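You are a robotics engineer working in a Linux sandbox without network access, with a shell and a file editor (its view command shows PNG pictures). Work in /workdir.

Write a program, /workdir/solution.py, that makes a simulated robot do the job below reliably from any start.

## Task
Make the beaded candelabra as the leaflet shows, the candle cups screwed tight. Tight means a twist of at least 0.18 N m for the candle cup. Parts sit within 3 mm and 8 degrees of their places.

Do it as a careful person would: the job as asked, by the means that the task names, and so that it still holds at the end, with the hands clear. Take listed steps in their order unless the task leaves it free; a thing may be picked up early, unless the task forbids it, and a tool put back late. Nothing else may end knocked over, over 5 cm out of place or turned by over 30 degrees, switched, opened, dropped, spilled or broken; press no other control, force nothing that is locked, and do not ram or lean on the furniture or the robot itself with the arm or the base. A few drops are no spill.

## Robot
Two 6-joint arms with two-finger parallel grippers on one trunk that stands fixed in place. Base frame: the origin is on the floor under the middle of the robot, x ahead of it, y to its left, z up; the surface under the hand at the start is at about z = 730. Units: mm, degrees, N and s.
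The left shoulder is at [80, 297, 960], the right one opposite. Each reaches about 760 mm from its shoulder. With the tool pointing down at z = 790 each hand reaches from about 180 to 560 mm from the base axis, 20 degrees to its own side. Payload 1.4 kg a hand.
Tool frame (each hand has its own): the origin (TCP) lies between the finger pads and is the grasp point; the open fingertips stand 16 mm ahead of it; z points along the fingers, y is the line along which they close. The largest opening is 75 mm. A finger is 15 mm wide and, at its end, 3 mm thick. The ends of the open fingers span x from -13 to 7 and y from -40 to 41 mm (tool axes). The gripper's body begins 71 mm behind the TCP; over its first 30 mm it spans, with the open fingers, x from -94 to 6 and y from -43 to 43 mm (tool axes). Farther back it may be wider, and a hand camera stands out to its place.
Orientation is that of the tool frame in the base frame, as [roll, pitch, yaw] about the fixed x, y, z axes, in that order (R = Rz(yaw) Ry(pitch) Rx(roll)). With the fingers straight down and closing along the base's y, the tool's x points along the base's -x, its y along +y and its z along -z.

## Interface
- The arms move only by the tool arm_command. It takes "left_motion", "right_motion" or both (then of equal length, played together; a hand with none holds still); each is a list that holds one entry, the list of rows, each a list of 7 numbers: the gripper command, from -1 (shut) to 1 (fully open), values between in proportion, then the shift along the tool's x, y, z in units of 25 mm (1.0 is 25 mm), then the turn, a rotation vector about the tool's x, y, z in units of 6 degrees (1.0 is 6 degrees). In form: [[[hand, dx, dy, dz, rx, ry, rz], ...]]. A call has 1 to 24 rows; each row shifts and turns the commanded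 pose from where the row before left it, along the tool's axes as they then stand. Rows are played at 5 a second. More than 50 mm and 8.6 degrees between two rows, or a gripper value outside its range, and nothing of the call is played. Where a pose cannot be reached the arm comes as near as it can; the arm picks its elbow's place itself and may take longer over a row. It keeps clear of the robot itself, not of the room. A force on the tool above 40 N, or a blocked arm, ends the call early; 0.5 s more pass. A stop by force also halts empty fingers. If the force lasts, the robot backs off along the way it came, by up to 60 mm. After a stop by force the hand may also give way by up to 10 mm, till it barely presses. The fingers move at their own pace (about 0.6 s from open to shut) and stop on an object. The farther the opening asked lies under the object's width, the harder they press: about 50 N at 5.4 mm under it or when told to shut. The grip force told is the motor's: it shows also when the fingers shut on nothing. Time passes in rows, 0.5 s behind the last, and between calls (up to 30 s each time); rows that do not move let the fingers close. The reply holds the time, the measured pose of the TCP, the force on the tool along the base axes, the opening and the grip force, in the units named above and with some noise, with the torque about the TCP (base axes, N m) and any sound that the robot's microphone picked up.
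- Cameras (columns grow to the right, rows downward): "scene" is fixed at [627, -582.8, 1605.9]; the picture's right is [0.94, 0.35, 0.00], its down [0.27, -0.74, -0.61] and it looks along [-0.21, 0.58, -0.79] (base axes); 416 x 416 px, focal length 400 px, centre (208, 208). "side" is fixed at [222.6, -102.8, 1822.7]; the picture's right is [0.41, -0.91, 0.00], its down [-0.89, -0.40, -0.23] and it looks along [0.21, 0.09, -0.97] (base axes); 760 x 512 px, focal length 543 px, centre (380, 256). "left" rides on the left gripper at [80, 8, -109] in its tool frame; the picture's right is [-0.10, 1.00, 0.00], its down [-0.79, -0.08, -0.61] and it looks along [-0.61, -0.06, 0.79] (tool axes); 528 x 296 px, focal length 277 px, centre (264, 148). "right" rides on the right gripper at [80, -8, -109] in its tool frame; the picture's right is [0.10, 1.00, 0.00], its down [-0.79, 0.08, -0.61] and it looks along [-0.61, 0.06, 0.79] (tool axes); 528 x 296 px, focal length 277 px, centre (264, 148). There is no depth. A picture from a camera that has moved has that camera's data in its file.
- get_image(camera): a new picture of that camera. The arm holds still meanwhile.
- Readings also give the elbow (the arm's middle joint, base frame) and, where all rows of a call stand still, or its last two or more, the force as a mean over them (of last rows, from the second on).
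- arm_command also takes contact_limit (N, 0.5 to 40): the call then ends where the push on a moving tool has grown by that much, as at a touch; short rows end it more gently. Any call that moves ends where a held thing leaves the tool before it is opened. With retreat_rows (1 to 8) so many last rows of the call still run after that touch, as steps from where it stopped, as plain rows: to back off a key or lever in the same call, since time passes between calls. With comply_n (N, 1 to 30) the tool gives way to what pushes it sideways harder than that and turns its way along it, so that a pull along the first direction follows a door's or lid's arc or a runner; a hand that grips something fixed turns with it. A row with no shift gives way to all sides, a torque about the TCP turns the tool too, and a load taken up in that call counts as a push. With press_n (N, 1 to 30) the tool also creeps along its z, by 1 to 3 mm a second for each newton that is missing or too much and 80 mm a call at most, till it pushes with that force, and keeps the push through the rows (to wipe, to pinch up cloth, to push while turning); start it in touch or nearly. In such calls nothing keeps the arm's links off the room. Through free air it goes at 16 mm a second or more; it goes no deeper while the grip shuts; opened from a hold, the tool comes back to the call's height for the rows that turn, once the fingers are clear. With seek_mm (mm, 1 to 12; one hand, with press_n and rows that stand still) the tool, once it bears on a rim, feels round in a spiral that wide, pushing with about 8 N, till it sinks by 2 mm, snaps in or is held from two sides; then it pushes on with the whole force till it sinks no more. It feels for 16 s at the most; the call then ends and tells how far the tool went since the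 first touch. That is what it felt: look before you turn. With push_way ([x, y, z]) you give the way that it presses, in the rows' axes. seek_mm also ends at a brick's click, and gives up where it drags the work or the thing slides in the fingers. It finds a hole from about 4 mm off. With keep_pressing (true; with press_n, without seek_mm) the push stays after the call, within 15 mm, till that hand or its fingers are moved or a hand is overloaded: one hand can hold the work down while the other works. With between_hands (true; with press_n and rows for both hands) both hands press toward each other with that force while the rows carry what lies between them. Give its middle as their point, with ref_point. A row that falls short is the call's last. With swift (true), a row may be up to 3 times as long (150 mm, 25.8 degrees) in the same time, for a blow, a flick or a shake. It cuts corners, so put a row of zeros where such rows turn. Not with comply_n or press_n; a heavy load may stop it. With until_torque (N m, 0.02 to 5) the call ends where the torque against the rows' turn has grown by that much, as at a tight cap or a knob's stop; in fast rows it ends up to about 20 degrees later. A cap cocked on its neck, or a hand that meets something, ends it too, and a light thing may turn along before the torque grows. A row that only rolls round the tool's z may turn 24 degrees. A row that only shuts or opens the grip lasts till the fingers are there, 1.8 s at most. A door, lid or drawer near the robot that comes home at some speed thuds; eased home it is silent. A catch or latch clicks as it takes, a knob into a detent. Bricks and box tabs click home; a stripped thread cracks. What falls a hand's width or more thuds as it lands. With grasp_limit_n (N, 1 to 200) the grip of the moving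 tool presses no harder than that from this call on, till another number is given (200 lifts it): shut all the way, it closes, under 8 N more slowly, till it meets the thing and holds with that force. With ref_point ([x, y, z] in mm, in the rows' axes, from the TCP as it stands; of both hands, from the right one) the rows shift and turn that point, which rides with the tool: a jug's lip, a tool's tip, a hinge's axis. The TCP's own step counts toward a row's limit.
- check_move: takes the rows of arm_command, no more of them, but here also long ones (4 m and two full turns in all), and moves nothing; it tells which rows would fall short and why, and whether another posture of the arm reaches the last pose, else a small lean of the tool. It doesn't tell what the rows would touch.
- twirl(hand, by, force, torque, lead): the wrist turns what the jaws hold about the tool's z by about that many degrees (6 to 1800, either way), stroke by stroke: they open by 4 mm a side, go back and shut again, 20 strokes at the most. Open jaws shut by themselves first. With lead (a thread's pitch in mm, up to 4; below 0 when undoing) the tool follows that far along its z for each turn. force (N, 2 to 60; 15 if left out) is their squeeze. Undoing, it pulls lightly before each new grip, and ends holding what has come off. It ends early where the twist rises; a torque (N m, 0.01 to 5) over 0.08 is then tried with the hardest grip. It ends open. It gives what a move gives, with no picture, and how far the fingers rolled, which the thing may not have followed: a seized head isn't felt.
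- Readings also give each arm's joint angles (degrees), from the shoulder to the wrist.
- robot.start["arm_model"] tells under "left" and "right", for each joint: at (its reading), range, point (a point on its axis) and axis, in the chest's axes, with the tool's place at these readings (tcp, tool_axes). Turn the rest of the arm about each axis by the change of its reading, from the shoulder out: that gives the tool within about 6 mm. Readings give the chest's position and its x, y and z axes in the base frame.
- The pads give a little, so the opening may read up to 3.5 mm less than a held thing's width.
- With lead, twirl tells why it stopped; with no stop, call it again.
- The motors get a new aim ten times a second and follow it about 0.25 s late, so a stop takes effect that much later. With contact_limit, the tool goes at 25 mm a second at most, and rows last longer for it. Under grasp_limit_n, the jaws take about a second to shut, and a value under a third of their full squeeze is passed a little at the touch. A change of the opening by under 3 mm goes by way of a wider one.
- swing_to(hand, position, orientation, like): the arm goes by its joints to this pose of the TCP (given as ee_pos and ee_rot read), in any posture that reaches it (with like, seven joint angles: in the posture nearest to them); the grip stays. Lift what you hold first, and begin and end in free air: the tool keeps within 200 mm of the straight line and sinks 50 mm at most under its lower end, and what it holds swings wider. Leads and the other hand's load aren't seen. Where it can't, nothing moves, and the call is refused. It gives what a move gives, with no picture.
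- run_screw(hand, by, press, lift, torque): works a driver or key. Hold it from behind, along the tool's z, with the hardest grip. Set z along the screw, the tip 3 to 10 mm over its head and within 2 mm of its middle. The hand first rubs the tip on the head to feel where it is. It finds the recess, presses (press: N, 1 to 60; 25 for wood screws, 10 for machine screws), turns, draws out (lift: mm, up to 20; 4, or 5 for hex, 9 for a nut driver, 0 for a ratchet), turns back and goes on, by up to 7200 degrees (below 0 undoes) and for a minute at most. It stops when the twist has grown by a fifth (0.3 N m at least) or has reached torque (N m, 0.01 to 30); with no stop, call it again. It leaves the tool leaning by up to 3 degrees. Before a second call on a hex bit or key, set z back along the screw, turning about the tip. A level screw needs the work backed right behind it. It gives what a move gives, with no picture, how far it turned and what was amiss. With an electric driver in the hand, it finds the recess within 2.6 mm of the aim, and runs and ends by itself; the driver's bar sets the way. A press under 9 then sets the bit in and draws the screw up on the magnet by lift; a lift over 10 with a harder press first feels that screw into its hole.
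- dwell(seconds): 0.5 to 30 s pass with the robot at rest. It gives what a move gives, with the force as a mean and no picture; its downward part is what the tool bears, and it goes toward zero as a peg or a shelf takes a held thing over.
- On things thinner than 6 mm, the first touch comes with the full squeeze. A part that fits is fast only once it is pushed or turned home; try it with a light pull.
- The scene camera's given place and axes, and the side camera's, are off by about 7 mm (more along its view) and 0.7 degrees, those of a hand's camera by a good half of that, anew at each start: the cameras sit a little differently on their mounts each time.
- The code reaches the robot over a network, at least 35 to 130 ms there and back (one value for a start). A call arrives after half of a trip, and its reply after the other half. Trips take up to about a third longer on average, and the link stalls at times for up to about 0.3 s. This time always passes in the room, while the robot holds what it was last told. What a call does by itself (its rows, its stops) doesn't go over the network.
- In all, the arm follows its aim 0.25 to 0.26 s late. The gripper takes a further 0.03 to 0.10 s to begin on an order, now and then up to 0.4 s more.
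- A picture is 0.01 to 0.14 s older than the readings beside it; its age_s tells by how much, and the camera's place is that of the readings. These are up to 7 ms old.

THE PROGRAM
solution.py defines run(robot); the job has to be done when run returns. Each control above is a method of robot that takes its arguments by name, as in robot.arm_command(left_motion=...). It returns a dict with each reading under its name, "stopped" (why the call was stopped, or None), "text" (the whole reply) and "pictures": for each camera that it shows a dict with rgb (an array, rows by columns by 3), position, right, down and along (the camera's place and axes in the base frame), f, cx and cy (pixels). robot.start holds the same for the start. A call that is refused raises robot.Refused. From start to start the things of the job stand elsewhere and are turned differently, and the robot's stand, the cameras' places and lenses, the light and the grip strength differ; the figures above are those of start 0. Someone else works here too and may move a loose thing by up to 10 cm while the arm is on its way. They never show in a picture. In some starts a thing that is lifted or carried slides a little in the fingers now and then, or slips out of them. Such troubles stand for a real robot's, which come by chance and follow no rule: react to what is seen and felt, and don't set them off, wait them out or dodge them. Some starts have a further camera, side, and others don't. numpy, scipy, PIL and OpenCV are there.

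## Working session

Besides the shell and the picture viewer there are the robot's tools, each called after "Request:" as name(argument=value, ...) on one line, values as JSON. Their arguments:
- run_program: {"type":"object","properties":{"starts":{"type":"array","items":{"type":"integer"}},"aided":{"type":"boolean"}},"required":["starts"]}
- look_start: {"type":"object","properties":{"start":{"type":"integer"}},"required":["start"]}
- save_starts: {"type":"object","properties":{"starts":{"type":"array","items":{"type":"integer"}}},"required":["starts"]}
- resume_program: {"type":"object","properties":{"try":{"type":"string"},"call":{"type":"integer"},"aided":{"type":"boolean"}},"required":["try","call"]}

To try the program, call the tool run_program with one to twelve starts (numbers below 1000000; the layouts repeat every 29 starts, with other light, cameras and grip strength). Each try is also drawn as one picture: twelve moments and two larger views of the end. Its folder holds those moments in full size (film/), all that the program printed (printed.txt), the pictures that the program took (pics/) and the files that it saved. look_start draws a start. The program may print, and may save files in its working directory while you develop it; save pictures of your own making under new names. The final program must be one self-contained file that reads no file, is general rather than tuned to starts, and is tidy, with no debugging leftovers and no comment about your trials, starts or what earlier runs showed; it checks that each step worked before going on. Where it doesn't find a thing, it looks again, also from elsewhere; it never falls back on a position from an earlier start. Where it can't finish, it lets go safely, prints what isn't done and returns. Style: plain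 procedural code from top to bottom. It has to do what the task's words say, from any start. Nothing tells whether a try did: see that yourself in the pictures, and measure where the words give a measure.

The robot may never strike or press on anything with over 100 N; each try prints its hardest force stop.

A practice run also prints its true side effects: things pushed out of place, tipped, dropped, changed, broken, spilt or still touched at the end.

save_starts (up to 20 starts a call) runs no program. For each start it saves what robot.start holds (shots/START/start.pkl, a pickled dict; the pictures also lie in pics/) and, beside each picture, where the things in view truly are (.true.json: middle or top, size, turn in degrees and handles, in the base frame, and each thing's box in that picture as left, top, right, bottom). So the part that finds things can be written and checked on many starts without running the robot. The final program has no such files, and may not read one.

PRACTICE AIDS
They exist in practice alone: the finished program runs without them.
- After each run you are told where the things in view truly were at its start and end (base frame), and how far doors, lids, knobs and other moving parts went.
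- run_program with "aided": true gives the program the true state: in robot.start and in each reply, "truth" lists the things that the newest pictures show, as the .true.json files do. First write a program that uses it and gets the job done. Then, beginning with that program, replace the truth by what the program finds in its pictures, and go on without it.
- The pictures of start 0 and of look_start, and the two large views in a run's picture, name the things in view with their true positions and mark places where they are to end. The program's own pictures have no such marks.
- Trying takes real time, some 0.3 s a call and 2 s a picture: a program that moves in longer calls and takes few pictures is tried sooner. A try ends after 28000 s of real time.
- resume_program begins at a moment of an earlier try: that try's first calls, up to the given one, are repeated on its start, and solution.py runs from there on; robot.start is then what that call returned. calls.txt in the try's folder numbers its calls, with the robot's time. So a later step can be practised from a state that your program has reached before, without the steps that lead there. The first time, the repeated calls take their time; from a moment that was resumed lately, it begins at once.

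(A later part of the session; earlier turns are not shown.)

```bash
cd /workdir && cat dev/sv.py dev/job.py
```

```text
# ---------------------------------------------------------------- looking

# Looks over the table by the left hand (mirrored for the right): swing and reach
# from the shoulder, height, heading and tilt.
SURVEY = [(25, 250, 960, 18, 0), (12, 430, 950, 20, 18), (15, 430, 900, -35, 25), (0, 460, 950, -55, 24),
          (-3, 500, 960, 2, 24), (-25, 490, 960, -5, 22), (-44, 470, 960, -2, 26), (-32, 390, 960, -32, 6),
          (-28, 360, 880, -25, 32), (-12, 320, 880, 14, 20), (-45, 290, 950, -62, 0), (-15, 230, 950, -10, 0),
          (10, 300, 930, -60, 0)]
OUTSKIRTS = [(35, 380, 950, 50, 10), (20, 490, 950, 20, 25), (-15, 520, 960, -45, 35), (-60, 260, 940, -110, 0),
             (-20, 200, 900, -80, 0)]
PARKED = (22, 290, 960, 22, 5)
THREAD = [(2.7, -12), (2.7, -1), (1.7, 0)]


def station(arm, swing_angle, reach, height, heading, tilt):
    p = about(2, swing_angle * arm.side) @ [reach, 0, height] + arm.shoulder * [1, 1, 0]
    return inverse(arm, p, attitude(heading * arm.side, tilt))


def survey(job, shift):
    """Views of the whole table from both hands; shift varies the places they are taken from."""
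    views = []
    for arm in job.arms:
        swing(arm, station(arm, *PARKED))
    for arm in job.arms:
        for stop in SURVEY:
            swing(arm, station(arm, *np.add(stop, [4 * shift, -15 * shift, 5 * shift, 8 * shift, 0])))
            views.append(take_view(arm))
        swing(arm, station(arm, *PARKED))
    return views


def engage(job, arm):
    """Give the table to this arm, and park the other."""
    if job.busy and job.busy is not arm:
        travel(job, job.busy, station(job.busy, *PARKED))
    job.busy = arm


def candelabra_hulls(job, camera, base=None):
    """Hulls of the collars, the rods and all that is on them."""
    hulls, base = [], job.base if base is None else base
    for rod, stack in job.stacks.items():
        height = COLLAR_TOP
        hulls += hulls_of(camera, SHAPES["collar"].solids, rod_point(base, rod, height - SHAPES["collar"].half))
        for kind in stack:
            middle = ROD_TIP[rod] + CUP_SEAT if kind == "cup" else height + SHAPES[kind].half
            hulls += hulls_of(camera, SHAPES[kind].solids, rod_point(base, rod, middle))
            height = middle + SHAPES[kind].half
        if "dish" not in stack:
            shank = [(ROD_RADIUS, min(height - ROD_TIP[rod], -13)), (ROD_RADIUS, -12)]
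            hulls += hulls_of(camera, [shank, THREAD], rod_point(base, rod, ROD_TIP[rod]))
    return hulls


def missing(job):
    """How many parts of each kind are neither on a rod nor known to lie somewhere."""
    have = [part.kind for part in job.parts] + [kind for stack in job.stacks.values() for kind in stack]
    return {kind: count - have.count(kind) for kind, count in NEEDED.items() if count > have.count(kind)}


def search(job, near):
    """Look for the missing parts, first from where a place shows best, then from everywhere else."""
    def remoteness(stop):
        camera = camera_pose(*stop, stop[0].errors)
        aside = (np.abs(project(camera, near) - [PRINCIPAL[0], 70]) / [PRINCIPAL[0], 90]).max()
        return np.linalg.norm(near - camera[0]) + 300 * max(aside, 0.5) + 60 * (stop[0] is not job.busy)

    stops = sorted(((arm, station(arm, *stop)) for arm in job.arms for stop in SURVEY), key=remoteness)
    outer = [(arm, station(arm, *stop)) for arm in job.arms for stop in OUTSKIRTS]
    views = []
    for batch in (stops[:3], stops[3:8], stops[8:], outer):
        for arm, q in sorted(batch, key=lambda stop: (stop[0] is not job.busy, stop[1][0])):
            engage(job, arm)
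            arm.grip = 1.0
            travel(job, arm, q)
            views.append(take_view(arm))
            for hull in candelabra_hulls(job, views[-1].camera):
                blot(views[-1], project(views[-1].camera, hull))
        find_parts(job, views, missing(job), any_lie=True)
        if not missing(job):
            return


def look_closely(job, arm, part):
    """The part as the hand's camera now shows it, near where it was last seen; None if it isn't there."""
    seen = identify(job, [take_view(arm)], part.kind, part.centre)
    if seen is None or seen.score < (0.35 if letdowns(job, part.centre) else 0.5):
        job.letdowns.append(part.centre)
        return None
    if np.linalg.norm(seen.centre - part.centre) < 7:
        seen.centre = fuse(seen.sightings, np.append(part.centre[:2], seen.centre[2]), [1.2, 1.2, 1])
    seen.failures = part.failures
    return seen


def held_hulls(view, held):
    p, R = view.tool
    return hulls_of(view.camera, SHAPES[held.kind].solids, p + R @ held.centre, R @ held.axis)


def see_held(view, held):
    """Correct where the held part sits in the tool frame, and its axis. Tells how sure the picture is of it."""
    p, R = view.tool
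    centre, axis = p + R @ held.centre, R @ held.axis
    leans = [lean * way for lean in (15, 30, 50) for way in CIRCLE[::6] @ about(2, heading_of(R)).T]
    doubt = 0.15 if held.kind == "white" else 0.05
    tries = [(axis, 3, 0), (axis, 10, doubt / 2)] + [(turn(lean) @ axis, 10, doubt) for lean in leans]
    tries = [(match(view, held.kind, centre, other, reach), other, cost) for other, reach, cost in tries]
    tries = [(found[0] - cost, found[1], other, cost) for found, other, cost in tries if found]
    if not tries:
        return 0
    score, place, axis, slid = max(tries, key=lambda trial: trial[0])
    points, ways = (np.concatenate(column) for column in zip(*outline(view.camera, held.kind, place, axis)))
    directions = frame_of((place - view.camera[0]) / np.linalg.norm(place - view.camera[0])).T
    motions = np.concatenate([slides(points, directions), spins(points, place, np.eye(3)[:2])])
    step = fit_edges(view, points, ways, motions, [3, 3, 3, 6, 6] if slid else [3, 3, 1.5, 2, 2])[0]
    held.centre, held.axis = (place + step[:3] @ directions - p) @ R, turn([*step[3:], 0]) @ axis @ R
    return score


def see_rod(job, view, rod, covers):
    """Where a rod's tip is as this view shows the candelabra, and how sure the picture is of it."""
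    tip = rod_point(job.base, rod, ROD_TIP[rod])
    points, ways = silhouette(view.camera, candelabra_hulls(job, view.camera), covers)
    pixels, normals = drawn(view.camera, points, ways)
    shifts = shifts_within(10)
    scores = edge_score(view, pixels[:, None] + shifts, normals, sample(view.free, pixels[:, None] + shifts))
    move = shifted(view, tip, shifts[scores.argmax()]) - tip
    motions = np.concatenate([slides(points), spins(points, tip)])
    step = fit_edges(view, points + move, ways, motions, [1, 1, 1, 0.2, 0.2, 0.4])[0]
    return tip + move + step[:3], scores.max()


def see_base(job, view, covers=()):
    """Follow the base, which forces on the rods can shift and turn, if this view shows it elsewhere."""
    def best_near(base, steps):
        points, ways = silhouette(view.camera, candelabra_hulls(job, view.camera, base), covers)
        normals, local = drawn(view.camera, points, ways)[1], off_base(base, points)
        shifts, found = np.array([(x, y, 0) for x in steps for y in steps]), []
        for yaw in steps:
            pixels = project(view.camera, on_base(base + yaw * UP, local)[:, None] + shifts)
            scores = edge_score(view, pixels, normals, sample(view.free, pixels))
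            found.append((scores.max(), base + shifts[scores.argmax()] + yaw * UP))
        return max(found, key=lambda trial: trial[0])

    score, base = best_near(best_near(job.base, np.linspace(-15, 15, 21))[1], np.linspace(-3, 3, 13))
    if score > max(0.35, 1.1 * best_near(job.base, np.linspace(-1, 1, 5))[0]):
        job.base = base
    return score


def height_seen(job, view, kind, rod):
    """How far above its place a part shows on a rod, or None if it doesn't show there."""
    seat = seat_height(job, kind, rod)
    heights = np.arange(seat, ROD_TIP[rod] + SHAPES[kind].half, 4)
    found = [match(view, kind, rod_point(job.base, rod, height)) for height in heights]
    score, centre = max((trial for trial in found if trial), key=lambda trial: trial[0], default=(0, None))
    return centre[2] - seat if score > 0.35 else None


# ---------------------------------------------------------------- taking and putting down

def holding(arm, kind):
    return arm.grip == -1 and width(arm) > 1.6 * min(SHAPES[kind].radius, SHAPES[kind].half)


def take(job, way):
    """Take a part as planned. Gives it as held, or None after noting what is different."""
    arm, part = way.arm, way.part
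    engage(job, arm)
    arm.grip = jaw_gap(part.kind) / 37.5 - 1
    if travel(job, arm, joints_for(arm, *hover_pose(*way.pose))):
        part.failures += 1
        withdraw(arm, 30, 15)
        return None
    seen = look_closely(job, arm, part)
    job.parts = [other for other in job.parts if other is not part] + [seen] * bool(seen)
    if seen is None:
        search(job, part.centre)
        return None
    pose = grasp_pose(seen, way.heading, way.tilt, way.lift)
    if np.linalg.norm(seen.centre - part.centre) > 7 or abs(seen.axis @ part.axis) < 0.95 or pose is None:
        return None
    p, R = pose
    seen.failures += 1
    if not (line(arm, p + 4 * UP, R, pace=5, contact_limit=min(15 + 5 * seen.failures, 30))
            or steer(arm, np.zeros(3), p)):
        shut_jaws(arm)
        if holding(arm, part.kind) and width(arm) < 2 * SHAPES[part.kind].radius + 3:
            p, R = pose_now(arm)
            job.parts.pop()
            job.held = SimpleNamespace(kind=part.kind, centre=(seen.centre - p) @ R * [1, 0, 1], axis=seen.axis @ R,
                                       tilt=way.tilt)
            withdraw(arm, 40, 15)
            return job.held
    let_go(job, arm, part.kind, 40, 15)
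    return None


def let_go(job, arm, kind, up, back):
    open_jaws(arm, jaw_gap(kind))
    job.held = None
    withdraw(arm, up, back)


def put_down(job, arm, held):
    """Set the held part down where both arms reach it, upright if that can be done; look for it if it is gone."""
    lost_near = np.append(pose_now(arm)[0][:2], TRAY_TOP)
    for _ in range(3):
        if not holding(arm, held.kind):
            break
        see_held(take_view(arm), held)
        pose = plan_put(job, arm, held)
        if pose is None:
            continue
        if travel(job, arm, joints_for(arm, *hover_pose(*pose)), load=24):
            lost_near = np.append(pose_now(arm)[0][:2], TRAY_TOP)
            withdraw(arm, 30, 15)
            continue
        middle = pose[0] + pose[1] @ held.centre
        lost_near, before = middle, held.axis
        see_held(take_view(arm), held)
        if before @ held.axis < 0.99:
            continue
        line(arm, middle + 8 * UP - pose[1] @ held.centre, pose[1], pace=8)
        sink(arm, 12, 8, pace=2)
        if holding(arm, held.kind):
            p, R = pose_now(arm)
            axis = UP if lean_of(held.kind, R @ held.axis) < 35 else R @ held.axis
            middle = np.append((p + R @ held.centre)[:2], ground(job, middle)[0] + rest_height(held.kind, axis))
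            job.parts.append(SimpleNamespace(kind=held.kind, centre=middle, axis=axis, failures=0))
            return let_go(job, arm, held.kind, 40, 15)
    if holding(arm, held.kind):
        sink(arm, pose_now(arm)[0][2] - TABLE, 10)
    let_go(job, arm, held.kind, 40, 15)
    search(job, lost_near)


# ---------------------------------------------------------------- threading

# A hole feels for a rod's tip along this path (ahead, aside and up from the tip), round one probe after another.
WIGGLE = [(4 * np.sin(k * np.pi / 3) - 1, 1.5 * np.sin(k * np.pi / 4.5), -1 - 0.4 * k) for k in range(13)]
PROBES = [(0, 0), (0, 0), (-2.5, 0), (2.5, 0), (0, 1.8), (0, -1.8), (-4.5, 0), (4.5, 0)]


def feel_for_tip(arm, kind, foot, tip, probe):
    """Wiggle a part's foot on a rod's tip and push it down. Tells whether the rod went into it."""
    for height in (7, 3):
        steer(arm, foot, tip + probe + height * UP)
    p, R = pose_aimed(arm)
    origin, axes = p - 3 * UP, about(2, heading_of(R))
    follow(arm, [(origin + axes @ step, R) for step in WIGGLE], contact_limit=20)
    off = pose_now(arm)[0] + pose_now(arm)[1] @ foot - tip - probe
    line(arm, origin + (off @ axes[:, 0] - 1) * axes[:, 0] - 13 * UP, pace=3, contact_limit=10)
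    off = pose_now(arm)[0] + pose_now(arm)[1] @ foot - tip
    deep_enough = 3.5 < -off[2] < 9.5 if kind == "cup" else -off[2] > 7
    return holding(arm, kind) and deep_enough and np.hypot(*off[:2]) < 6.5


def thread(job, arm, held, rod, heading):
    """Bring the held part's hole over a rod and onto it. Gives the tip's place, or None with the part lifted off."""
    form, R = SHAPES[held.kind], attitude(heading, held.tilt)
    over = rod_point(job.base, rod, ROD_TIP[rod] + form.half + 12) - R @ held.centre
    entry = joints_for(arm, over + 12 * UP - 25 * ahead_of(R), R)
    if entry is None:
        entry = joints_for(arm, over + 2 * UP, R)
    if entry is None or travel(job, arm, entry, load=24) or line(arm, over, R, pace=10):
        return None
    if np.linalg.norm(trailing(arm)) > 10:
        return None
    for probe in PROBES:
        if not holding(arm, held.kind):
            return None
        view = take_view(arm)
        if see_held(view, held) < 0.3 or lean_of(held.kind, view.tool[1] @ held.axis) > 8:
            return None
        covers = held_hulls(view, held)
        tip, sure = see_rod(job, view, rod, covers)
        if sure < 0.45 or np.linalg.norm(tip - rod_point(job.base, rod, ROD_TIP[rod])) > 5:
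            see_base(job, view, covers)
            tip, sure = see_rod(job, view, rod, covers)
        if sure < 0.3:
            return None
        foot = held.centre - form.half * held.axis * np.sign((R @ held.axis)[2])
        if feel_for_tip(arm, held.kind, foot, tip, about(2, heading) @ [*probe, 0]):
            return tip
        p, R_now = pose_now(arm)
        line(arm, np.append(p[:2], over[2]), pace=6)
        resync(arm)
        steer(arm, foot, tip + 12 * UP)
    return None


def lower(job, arm, held, rod):
    """Take a threaded part down its rod as far as the hand has room, and let it go."""
    p, R = pose_now(arm)
    depths = np.linspace(0, max((p + R @ held.centre)[2] - seat_height(job, held.kind, rod) - 1, 0), 30)
    gaps = clearance([(p - depth * UP, R) for depth in depths], hand_spheres(jaw_gap(held.kind)),
                     obstacles(job, but=rod))
    depth = depths[max(np.cumprod(gaps > min(4, gaps[0] - 1)).sum() - 1, 0)]
    if depth > 1.5:
        sink(arm, depth, 12)
    let_go(job, arm, held.kind, 5, 35)


# ---------------------------------------------------------------- screwing

# Twists in N m: one that ends a stroke, and one that shows a cup to be tight with room for the reading's error.
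FIRM, TIGHT = 0.2, 0.33
CUP_GAP = 40


def stroke_plan(job, arm, rod, tilt, heading):
    """The run of headings round one at which the hand can hold a cup on its rod, in falling order."""
    heights, offset = seat_height(job, "cup", rod) + np.array([-1, 6]), grip_offset("cup", UP, tilt)
    spheres, boxes, run = hand_spheres(CUP_GAP), obstacles(job, but=rod), []
    for way in (1, -1):
        for count in range(way < 0, 9):
            poses = [rod_pose(job, rod, height, heading + 8 * way * count, tilt, offset) for height in heights]
            if not reachable(arm, poses, STEADY_ELBOW) or clearance(poses, spheres, boxes).min() < 4:
                break
            run.append(heading + 8 * way * count)
    return sorted(run, reverse=True)


def turn_cup(arm, place, heading, tilt, offset, pace=8, **options):
    """Carry the hand round a cup's axis to a heading, ending with the cup's middle at the height of place."""
    p, R = pose_aimed(arm)
    count = int(abs(heading - heading_of(R)) / pace + 0.9) or 1
    headings = np.linspace(heading_of(R), heading, count + 1)[1:]
    heights = np.linspace(p[2] + offset[2], place[2], count + 1)[1:]
    return follow(arm, [(np.append(place[:2], height) - about(2, other) @ offset, attitude(other, tilt))
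                        for other, height in zip(headings, heights)], **options)


def start_thread(job, arm, held, rod):
    """Give a cup that has found its rod a first turn, and let it go."""
    p, R = pose_now(arm)
    place, heading = p + R @ held.centre, heading_of(R)
    offset = (place - p) @ about(2, heading)
    end = min(stroke_plan(job, arm, rod, held.tilt, heading), default=heading)
    turn_cup(arm, place - 3 * UP, end, held.tilt, offset, until_torque=FIRM)
    open_jaws(arm, CUP_GAP)
    turn_cup(arm, place, heading, held.tilt, offset)
    let_go(job, arm, "cup", 5, 35)


def see_cup(job, arm, rod, place):
    """Where the cup on a rod shows now, or None. The base is followed if it has moved with the cup."""
    view = take_view(arm)
    for reach in (6, 20):
        seen = sighting(view, "cup", place, reach=reach)
        if seen and seen.score > 0.55:
            place = fuse([seen], place, [reach / 2, reach / 2, 1])
            if np.hypot(*(place - rod_point(job.base, rod, 0))[:2]) > 4:
                see_base(job, view, hulls_of(view.camera, SHAPES["cup"].solids, place))
            return place
    return None


def reach_cup(job, arm, rod, heading, tilt):
    """Bring the open jaws round the cup on a rod. Gives its place, or None."""
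    R, offset = attitude(heading, tilt), about(2, heading) @ grip_offset("cup", UP, tilt)
    place = rod_point(job.base, rod, seat_height(job, "cup", rod) + 3)
    arm.grip = CUP_GAP / 37.5 - 1
    entry = joints_for(arm, place - offset - 35 * ahead_of(R), R)
    if entry is None or travel(job, arm, entry):
        return None
    place = see_cup(job, arm, rod, place)
    return None if place is None or line(arm, place - offset, R, pace=5, contact_limit=15) else place


def tighten(arm, place, tilt, offset):
    """Turn a gripped cup on in small steps. Tells whether it came to resist with the full twist."""
    first = heading_of(pose_aimed(arm)[1])
    for heading in first - np.arange(2, 22, 2):
        follow(arm, [(place - about(2, heading) @ offset, attitude(heading, tilt))] * 3)
        force, moment = (np.array(arm.reply[arm.name + name]) for name in ("_wrist_force", "_moment"))
        if (moment - np.cross(about(2, heading) @ offset / 1000, force))[2] > TIGHT:
            return True
    return False


def screw(job, rod):
    """Turn the cup on a rod, stroke by stroke, until it is tight. Tells whether it is."""
    def room(choice):
        arm, tilt = choice
        run = stroke_plan(job, arm, rod, tilt, bearing(arm, rod_point(job.base, rod, 0)))
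        return len(run) + 3 * (arm is job.busy) - abs(tilt - 35) / 12

    arm, tilt = max(itertools.product(job.arms, TILTS[:-2]), key=room)
    engage(job, arm)
    offset, radial = grip_offset("cup", UP, tilt), bearing(arm, rod_point(job.base, rod, 0))
    place, turned, misses, firm, tight = None, 0, 0, False, False
    while not tight and misses < 6 and turned < 1900:
        run = stroke_plan(job, arm, rod, tilt, radial)
        if len(run) < 4:
            break
        if place is None:
            place = reach_cup(job, arm, rod, run[(len(run) // 2 + 2 * misses) % len(run)], tilt)
        if place is not None:
            turn_cup(arm, place, run[(len(run) - 4) // 2 if firm else 0], tilt, offset)
            place = see_cup(job, arm, rod, place)
        if place is not None:
            steer(arm, attitude(0, tilt).T @ offset, place)
            shut_jaws(arm)
        if place is None or not holding(arm, "cup"):
            withdraw(arm, 25 * (arm.grip == -1), 35)
            place, misses = None, misses + 1
            continue
        heading = heading_of(pose_now(arm)[1])
        if firm:
            tight, firm, misses = tighten(arm, place - UP, tilt, offset), False, misses + 1
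        else:
            pace = 8 if turned + run[0] - run[-1] < 1200 else 4
            firm = "torque" in (turn_cup(arm, place - 2 * UP, run[-1], tilt, offset, pace, until_torque=FIRM) or "")
        turned += max(heading - heading_of(pose_now(arm)[1]), 20)
        open_jaws(arm, CUP_GAP)
    if place is not None:
        turn_cup(arm, place, radial, tilt, offset)
        withdraw(arm, 10, 35)
    return tight


# ---------------------------------------------------------------- the job

def inspect(job, arm, kind, rod):
    """How far above its place a part shows on a rod, from here or else from elsewhere; None if it doesn't."""
    radial = bearing(arm, rod_point(job.base, rod, 0))
    for swerve in (None, 0, 25, -25):
        if swerve is not None:
            R = attitude(radial + swerve, 35)
            pose = rod_point(job.base, rod, seat_height(job, kind, rod) + 25) - 65 * ahead_of(R), R
            if not reachable(arm, [pose]) or clearance([pose], hand_spheres(width(arm)), obstacles(job)) < 8:
                continue
            travel(job, arm, joints_for(arm, *pose))
        view = take_view(arm)
        if kind == "cup" or swerve is not None:
            see_base(job, view, hulls_of(view.camera, SHAPES[kind].solids,
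                                         rod_point(job.base, rod, seat_height(job, kind, rod))))
        height = height_seen(job, view, kind, rod)
        if height is not None:
            return height
    return None


def push_home(job, way, rod, height):
    """Take hold again of a part that hangs on its rod, and bring it down."""
    arm, kind = way.arm, way.part.kind
    offset = grip_offset(kind, UP, way.tilt)
    p, R = rod_pose(job, rod, seat_height(job, kind, rod) + height, way.onto.heading, way.tilt, offset)
    entry = joints_for(arm, p - 35 * ahead_of(R), R)
    if entry is not None and not (travel(job, arm, entry) or line(arm, p, R, pace=5, contact_limit=15)):
        shut_jaws(arm)
        lower(job, arm, SimpleNamespace(kind=kind, centre=attitude(0, way.tilt).T @ offset), rod)
    else:
        withdraw(arm, 5, 35)


def fit_part(job, kind, rod):
    """Get one part of this kind to its place on a rod. Tells whether it is there."""
    searches = 0
    for _ in range(16):
        way = plan_direct(job, kind, rod) or plan_shift(job, [part for part in job.parts if part.kind == kind])
        if way is None:
            if searches == 2:
                return False
            searches, job.parts = searches + 1, [part for part in job.parts if part.kind != kind]
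            search(job, rod_point(job.base, rod, TRAY_TOP))
            continue
        arm, held = way.arm, take(job, way)
        if held is None:
            continue
        if way.onto is None or thread(job, arm, held, rod, way.onto.heading) is None:
            put_down(job, arm, held)
            continue
        (start_thread if kind == "cup" else lower)(job, arm, held, rod)
        height = inspect(job, arm, kind, rod)
        if height is None:
            search(job, rod_point(job.base, rod, TRAY_TOP))
            if kind not in missing(job):
                continue
        if kind == "cup":
            height = inspect(job, job.busy, kind, rod) if screw(job, rod) else np.inf
        elif height is not None and height > 6:
            push_home(job, way, rod, height)
            height = inspect(job, arm, kind, rod)
        job.stacks[rod].append(kind)
        return height is None or height < 6
    return False


def clear_the_way(job):
    """Bring out the parts that the hands couldn't get at later on."""
    for _ in range(6):
        way = plan_shift(job, [part for part in job.parts if hemmed_in(job, part)])
        if way is None:
            return
        held = take(job, way)
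        if held:
            put_down(job, way.arm, held)


def run(robot):
    job = SimpleNamespace(arms=[make_arm(robot, name) for name in ("left", "right")], busy=None, held=None,
                          stacks={rod: [] for rod in ROD_TIP}, letdowns=[])
    if not any(calibrate(job, survey(job, shift)) for shift in (0, 1, -1)):
        print("Not done: the candelabra's base was not found, so nothing is assembled.")
        return
    clear_the_way(job)
    steps = list(STEPS)
    while steps and fit_part(job, *steps[0]):
        steps.pop(0)
    engage(job, None)
    names = {1: "left", 0: "middle", -1: "right"}
    if steps:
        print("Not done:", ", ".join(f"{kind} on the {names[rod]} rod" for kind, rod in steps))
    else:
        print("Done: all parts are on their rods, and the three cups are tight.")
```

```bash
cd /workdir && cat dev/vis.py
```

```text
# ---------------------------------------------------------------- shapes

def ball(radius, height):
    return [(np.sqrt(radius ** 2 - z ** 2), z) for z in np.linspace(-height / 2, height / 2, 9)]


def shape(colour, *solids, marks=None, hold=0):
    """A thing of revolution: convex solids of (radius, height) rings, the circles seen on its face,
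    and the height at which the fingers take it."""
    rings = np.array([ring for solid in solids for ring in solid], float)
    return SimpleNamespace(colour=colour, solids=solids, rings=rings, radius=rings[:, 0].max(), half=rings[-1, 1],
                           marks=[(3.7, rings[-1, 1])] if marks is None else marks, hold=hold)


SHAPES = {
    "blue": shape("blue", ball(13.3, 21)),
    "green": shape("green", ball(16.3, 26)),
    "red": shape("red", [(7.5, -10), (13.7, -4.3), (13.7, 4.3), (7.5, 10)]),
    "orange": shape("orange", [(6.9, -12), (10.1, -9.4), (10.1, 9.4), (6.9, 12)], hold=3),
    "white": shape("white", [(10.8, -6), (12.4, -4.7), (12.4, 4.7), (10.8, 6)], hold=1),
    "dish": shape("brass", [(19, -5), (21.8, -4), (21.8, 4), (19, 5)], marks=[(20.5, 5), (3.7, -2.5)], hold=1.5),
    "cup": shape("brass", [(7.2, -18), (7.2, -2)], [(13, -3), (13, 18)], marks=[(11.3, 18)], hold=6),
    "collar": shape("brass", [(13.5, -1.5), (13.5, 1.5)], marks=[]),
}
CIRCLE = np.array([[np.cos(a), np.sin(a), 0] for a in np.linspace(0, 2 * np.pi, 48, endpoint=False)])
# One finger and its slide in the tool frame; y counts outward from the pad.
FINGER = np.array([[6, 0, 15], [6, 2, 15], [-5, 0, 15], [6, 7, -10], [6, 24, -56], [6, 24, -70], [6, 0, -70],
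                   [-42, 0, -34], [-60, 0, -38], [-60, 24, -70]], float)
SLIDE = np.array(list(itertools.product((7, -70), (-36, 24), (-64, -85))), float)
FOCAL, PRINCIPAL = 277.0, np.array([263.5, 147.5])


def frame_of(axis):
    """A rotation that takes the vertical to this axis."""
    across = CROSS[2] @ axis
    size = np.linalg.norm(across)
    return turn((across / size if size > 1e-9 else np.array([1.0, 0, 0])) * np.degrees(np.arctan2(size, axis[2])))


def lean_of(kind, axis):
    """Degrees by which a part is off upright; a bead's two ends are alike."""
    return np.degrees(np.arccos(np.clip(axis[2] if SHAPES[kind].colour == "brass" else abs(axis[2]), -1, 1)))


def rest_height(kind, axis):
    """Height of a part's middle over its lowest point."""
    return (SHAPES[kind].rings @ [np.hypot(axis[0], axis[1]), -axis[2]]).max()


def project(camera, points):
    local = (points - camera[0]) @ camera[1]
    return local[..., :2] / np.maximum(local[..., 2:], 1) * FOCAL + PRINCIPAL


def on_level(camera, pixel, height):
    way = np.append((pixel - PRINCIPAL) / FOCAL, 1) @ camera[1].T
    return camera[0] + way * (height - camera[0][2]) / min(way[2], -0.05)


def along_polygon(corners, count):
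    """Evenly spaced points on an open polygon, and its direction at them."""
    length = np.append(0, np.cumsum(np.linalg.norm(np.diff(corners, axis=0), axis=1)))
    at = np.linspace(0, length[-1], 2 * count + 1)
    points = np.stack([np.interp(at, length, column) for column in corners.T], -1)
    return points[1::2], points[2::2] - points[:-1:2]


def inside_hull(hull, pixels, margin):
    sides = np.roll(hull, -1, 0) - hull
    outward = sides[:, ::-1] * [1, -1] / (np.linalg.norm(sides, axis=1, keepdims=True) + 1e-9)
    return (pixels @ outward.T - (hull * outward).sum(1) < -margin).all(1)


def hulls_of(camera, solids, centre, axis=UP):
    """The points of each solid that bound it in the camera's picture."""
    ring = CIRCLE @ frame_of(axis).T
    clouds = [np.concatenate([centre + r * ring + z * axis for r, z in solid]) for solid in solids]
    return [cloud[cv2.convexHull(project(camera, cloud).astype(np.float32), returnPoints=False)[:, 0]]
            for cloud in clouds]


def silhouette(camera, hulls, covers=()):
    """Points and directions of the outer edge of these hulls, as far as no cover hides it."""
    flat = [project(camera, hull) for hull in [*hulls, *covers]]
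    pieces = []
    for index, hull in enumerate(hulls):
        points, ways = along_polygon(np.vstack([hull, hull[:1]]), 48)
        pixels, shown = project(camera, points), np.ones(len(points), bool)
        for other in flat[:index] + flat[index + 1:]:
            shown &= ~inside_hull(other, pixels, -0.7)
        pieces.append((points[shown], ways[shown]))
    return [np.concatenate(column) for column in zip(*pieces)]


def outline(camera, kind, centre, axis=UP):
    """Points and directions of a part's silhouette, then the same for the marks on its face."""
    form = SHAPES[kind]
    if form.colour != "brass" and axis @ (camera[0] - centre) < 0:
        axis = -axis
    ring = CIRCLE @ frame_of(axis).T
    marks = [(np.zeros((0, 3)), np.zeros((0, 3)))]
    for r, z in form.marks:
        sight = camera[0] - centre - z * axis
        if sight @ axis / np.linalg.norm(sight) > (0.15 if z > 0 else 0.45):
            marks.append(along_polygon(centre + z * axis + r * np.vstack([ring, ring[:1]]), 16))
    return (silhouette(camera, hulls_of(camera, form.solids, centre, axis)),
            [np.concatenate(column) for column in zip(*marks)])


# ---------------------------------------------------------------- pictures

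def hand_camera(arm):
    """The hand's camera in its tool frame."""
    return arm.mount[0] + arm.errors[20:23], arm.mount[1] @ turn(arm.errors[23:26])


def finger_points(points, opening, side):
    return (points + [0, opening / 2, 0]) * [1, side, 1]


def blot(view, pixels):
    """Leave the convex patch around these pixels out of all matching."""
    cv2.fillConvexPoly(view.free, cv2.convexHull(np.round(pixels).astype(np.int32)), 0)


def settle_view(view):
    """Bring a view's camera and the mask of the gripper up to the arm's newest calibration."""
    arm = view.arm
    view.camera = camera_pose(arm, view.q, arm.errors)
    view.tool = true_pose(arm, view.q, arm.errors)
    view.free = np.ones(view.rgb.shape[:2], np.float32)
    for side, solid in itertools.product((1, -1), (FINGER, SLIDE)):
        blot(view, project(hand_camera(arm), finger_points(solid, view.opening, side)))
    view.free = cv2.erode(view.free, np.ones((3, 3)))


def slopes_of(image):
    """Products of a picture's colour gradients, from which the slope in any direction follows."""
    contrast = (image - 0.5 * image.mean(2, keepdims=True)) / np.median(image[:110])
    dx, dy = (cv2.Scharr(contrast, cv2.CV_32F, *order) / 32 for order in ((1, 0), (0, 1)))
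    return np.dstack([(dx * dx).sum(2), (dx * dy).sum(2), (dy * dy).sum(2)])


def make_view(arm, picture, opening):
    """A hand camera's picture, with its colours reckoned against the grey of the fingers."""
    place, axes = given_camera(picture)
    R = axes @ arm.mount[1].T
    view = SimpleNamespace(arm=arm, q=inverse(arm, place - R @ arm.mount[0], R), rgb=picture["rgb"], opening=opening)
    settle_view(view)
    smooth = cv2.GaussianBlur(view.rgb.astype(np.float32), (0, 0), 0.7)
    log = np.log(smooth + 8)
    tone = np.dstack([log[..., 0] - log[..., 1], log[..., 1] - log[..., 2], log.mean(2)])
    grey = tone[cv2.dilate(view.free, np.ones((11, 11))) == 0]
    view.tone = tone - np.median(grey[grey[:, 2] < np.percentile(grey[:, 2], 75)], 0)
    view.slopes = slopes_of(smooth)
    return view


def take_view(arm):
    picture = arm.robot.get_image(camera=arm.name)["pictures"][arm.name]
    return make_view(arm, picture, width(arm))


def likeness(tone, colour):
    """From 0 to 1, how well tones (log red/green, log green/blue, log brightness) fit a colour."""
    a, b, light = np.moveaxis(tone, -1, 0)
    margins = {
        "blue": lambda: [(-a - b - 0.3) / 0.2, (-b - 0.15) / 0.15],
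        "green": lambda: [(-a - 0.2) / 0.15, (b - 0.05) / 0.15],
        "red": lambda: [(a - 0.33) / 0.2, (0.3 * a - b) / 0.15],
        "orange": lambda: [(a - 0.28) / 0.12, (b - 0.38) / 0.15, (2.6 * a - 0.05 - b) / 0.2, (b - 0.6 * a) / 0.15],
        "white": lambda: [(0.06 - b) / 0.08, (b + 0.12) / 0.1, (light - 0.6) / 0.3],
        "pale": lambda: [(light - 2 * np.abs(b + 0.1) - 0.7) / 1.6],
        "brass": lambda: [(b - 2.2 * a - 0.1) / 0.2, (a + 0.1) / 0.1, (b - 0.2) / 0.15],
        "slate": lambda: [(0.03 - b) / 0.06, (b + 0.25) / 0.1, (0.9 - light) / 0.2],
    }[colour]()
    return np.clip(0.5 + np.min(margins, 0), 0, 1)


def sample(image, pixels):
    flat = pixels.reshape(len(pixels), -1, 2).astype(np.float32)
    return cv2.remap(image, flat, None, cv2.INTER_LINEAR).reshape(pixels.shape[:-1] + image.shape[2:])


def drawn(camera, points, ways):
    """Pixels of edge points and the edge's normals there."""
    pixels = project(camera, points)
    along = project(camera, points + 0.01 * ways) - pixels
    return pixels, along[:, ::-1] * [1, -1] / (np.linalg.norm(along, axis=1, keepdims=True) + 1e-12)


def edge_strength(view, pixels, normals):
    """Slope of the picture across and along edges with these normals; pixels is (edge, place, 2)."""
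    xx, xy, yy = np.moveaxis(sample(view.slopes, pixels), -1, 0)
    nx, ny = normals[:, :1], normals[:, 1:]
    across = np.maximum(xx * nx * nx + 2 * xy * nx * ny + yy * ny * ny, 0)
    return np.sqrt(across), np.sqrt(np.maximum(xx + yy - across, 0))


def edge_score(view, pixels, normals, seen=1.0):
    across, along = edge_strength(view, pixels, normals)
    weight = seen * np.ones_like(across)
    return (weight * (across - along) / (across + along + 0.02)).sum(0) / (weight.sum(0) + 2)


def shifts_within(reach):
    steps = np.arange(-np.ceil(reach), np.ceil(reach) + 1)
    grid = np.stack(np.meshgrid(steps, steps), -1).reshape(-1, 2)
    return grid[np.linalg.norm(grid, axis=1) <= reach + 0.5]


def shifted(view, centre, shift):
    """The place at the same depth that shows this many pixels away."""
    depth = (centre - view.camera[0]) @ view.camera[1][:, 2]
    return centre + view.camera[1][:, :2] @ shift * depth / FOCAL


def match(view, kind, centre, axis=UP, reach=4):
    """Best score of a part within reach mm of a place, and where it has it; None if it can't be seen there."""
    middle, depth = project(view.camera, centre), (centre - view.camera[0]) @ view.camera[1][:, 2]
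    if depth < 60 or (np.abs(middle - PRINCIPAL) > PRINCIPAL).any():
        return None
    edge, marks = outline(view.camera, kind, centre, axis)
    pixels, normals = drawn(view.camera, *edge)
    shifts = shifts_within(reach * FOCAL / depth)
    seen = sample(view.free, pixels[:, None] + shifts)
    if seen.mean() < 0.5:
        return None
    score = edge_score(view, pixels[:, None] + shifts, normals, seen)
    face = score / 2
    if len(marks[0]):
        spots, across = drawn(view.camera, *marks)
        spots = spots[:, None] + shifts
        face = edge_score(view, spots, across, sample(view.free, spots))
    score = 0.75 * score + 0.25 * face
    size, weights = np.linalg.norm(pixels - middle, axis=1).mean(), (0.3, 0.2, -0.5)
    if kind == "white":
        # Its colour is too like the tray's to count for much, but the hole is dark in its face.
        weights = (0.15, 0.1, -0.15)
        if len(marks[0]):
            hole = spots.mean(0)
            face, middle_light = (sample(view.tone, hole + scale * (spots - hole))[..., 2] for scale in (2, 0.3))
            score += 0.3 * np.clip((np.percentile(face, 30, axis=0) - middle_light.mean(0)) / 0.5, 0, 1)
    bands = (pixels - 0.2 * size * normals, (pixels + middle) / 2, pixels + (2 + 0.1 * size) * normals)
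    for sign, band in zip(weights, bands):
        spots = band[::2, None] + shifts
        seen = sample(view.free, spots)
        score += sign * (seen * likeness(sample(view.tone, spots), SHAPES[kind].colour)).sum(0) / (seen.sum(0) + 1)
    best = np.argmax(score)
    return score[best], shifted(view, centre, shifts[best])


def edge_offsets(view, pixels, normals, reach):
    """How far along its normal each edge point truly lies, and how much that can be trusted."""
    steps = np.arange(-reach, reach + 0.01, 0.25)
    across, along = edge_strength(view, pixels[:, None] + steps[:, None] * normals[:, None], normals)
    strength = np.maximum(across - 0.7 * along, 0)
    peak = np.argmax(strength * np.exp(-(steps / reach) ** 2), 1)
    top = strength[np.arange(len(peak)), peak]
    weight = np.maximum(strength - 0.6 * top[:, None], 0) * (np.abs(steps - steps[peak][:, None]) < 1.6)
    return (weight * steps).sum(1) / (weight.sum(1) + 1e-9), top / (top + 0.03)


def slides(points, directions=np.eye(3)):
    """How points move for 1 mm along each direction."""
    return directions[:, None] + 0 * points


def spins(points, pivot, axes=np.eye(3)):
    """How points move for 1 degree about each axis."""
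    return np.cross(np.radians(axes)[:, None], points - pivot)


def fit_edges(view, points, ways, motions, spread):
    """Least-squares amounts of some motions that lay edge points on the picture's edges,
    and the information matrix of the picture about those amounts."""
    amounts, prior = np.zeros(len(motions)), np.diag(1 / np.square(spread))
    for reach in (3, 2, 2):
        moved = points + np.tensordot(amounts, motions, 1)
        pixels, normals = drawn(view.camera, moved, ways)
        slope = np.einsum("mpd,pd->pm", project(view.camera, moved + 0.1 * motions) - pixels, normals) / 0.1
        offsets, trust = edge_offsets(view, pixels, normals, reach)
        trust *= sample(view.free, pixels[:, None])[:, 0]
        step = np.zeros(len(motions))
        for scale in (3, 1, 0.6, 0.6):
            weight = trust / (1 + ((offsets - slope @ step) / scale) ** 2)
            information = slope.T * weight @ slope
            step = np.linalg.solve(information + prior, slope.T @ (weight * offsets) - prior @ amounts)
        amounts += step
    return amounts, information


def sighting(view, kind, centre, axis=UP, reach=4):
    """A part as one view shows it near a place: score, middle, and the information about that middle."""
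    found = match(view, kind, centre, axis, reach)
    if found is None:
        return None
    score, centre = found
    points, ways = outline(view.camera, kind, centre, axis)[0]
    step, information = fit_edges(view, points, ways, slides(points), [15, 15, 15])
    return SimpleNamespace(view=view, kind=kind, score=score, centre=centre + step, information=information,
                           pixel=project(view.camera, centre + step))
```

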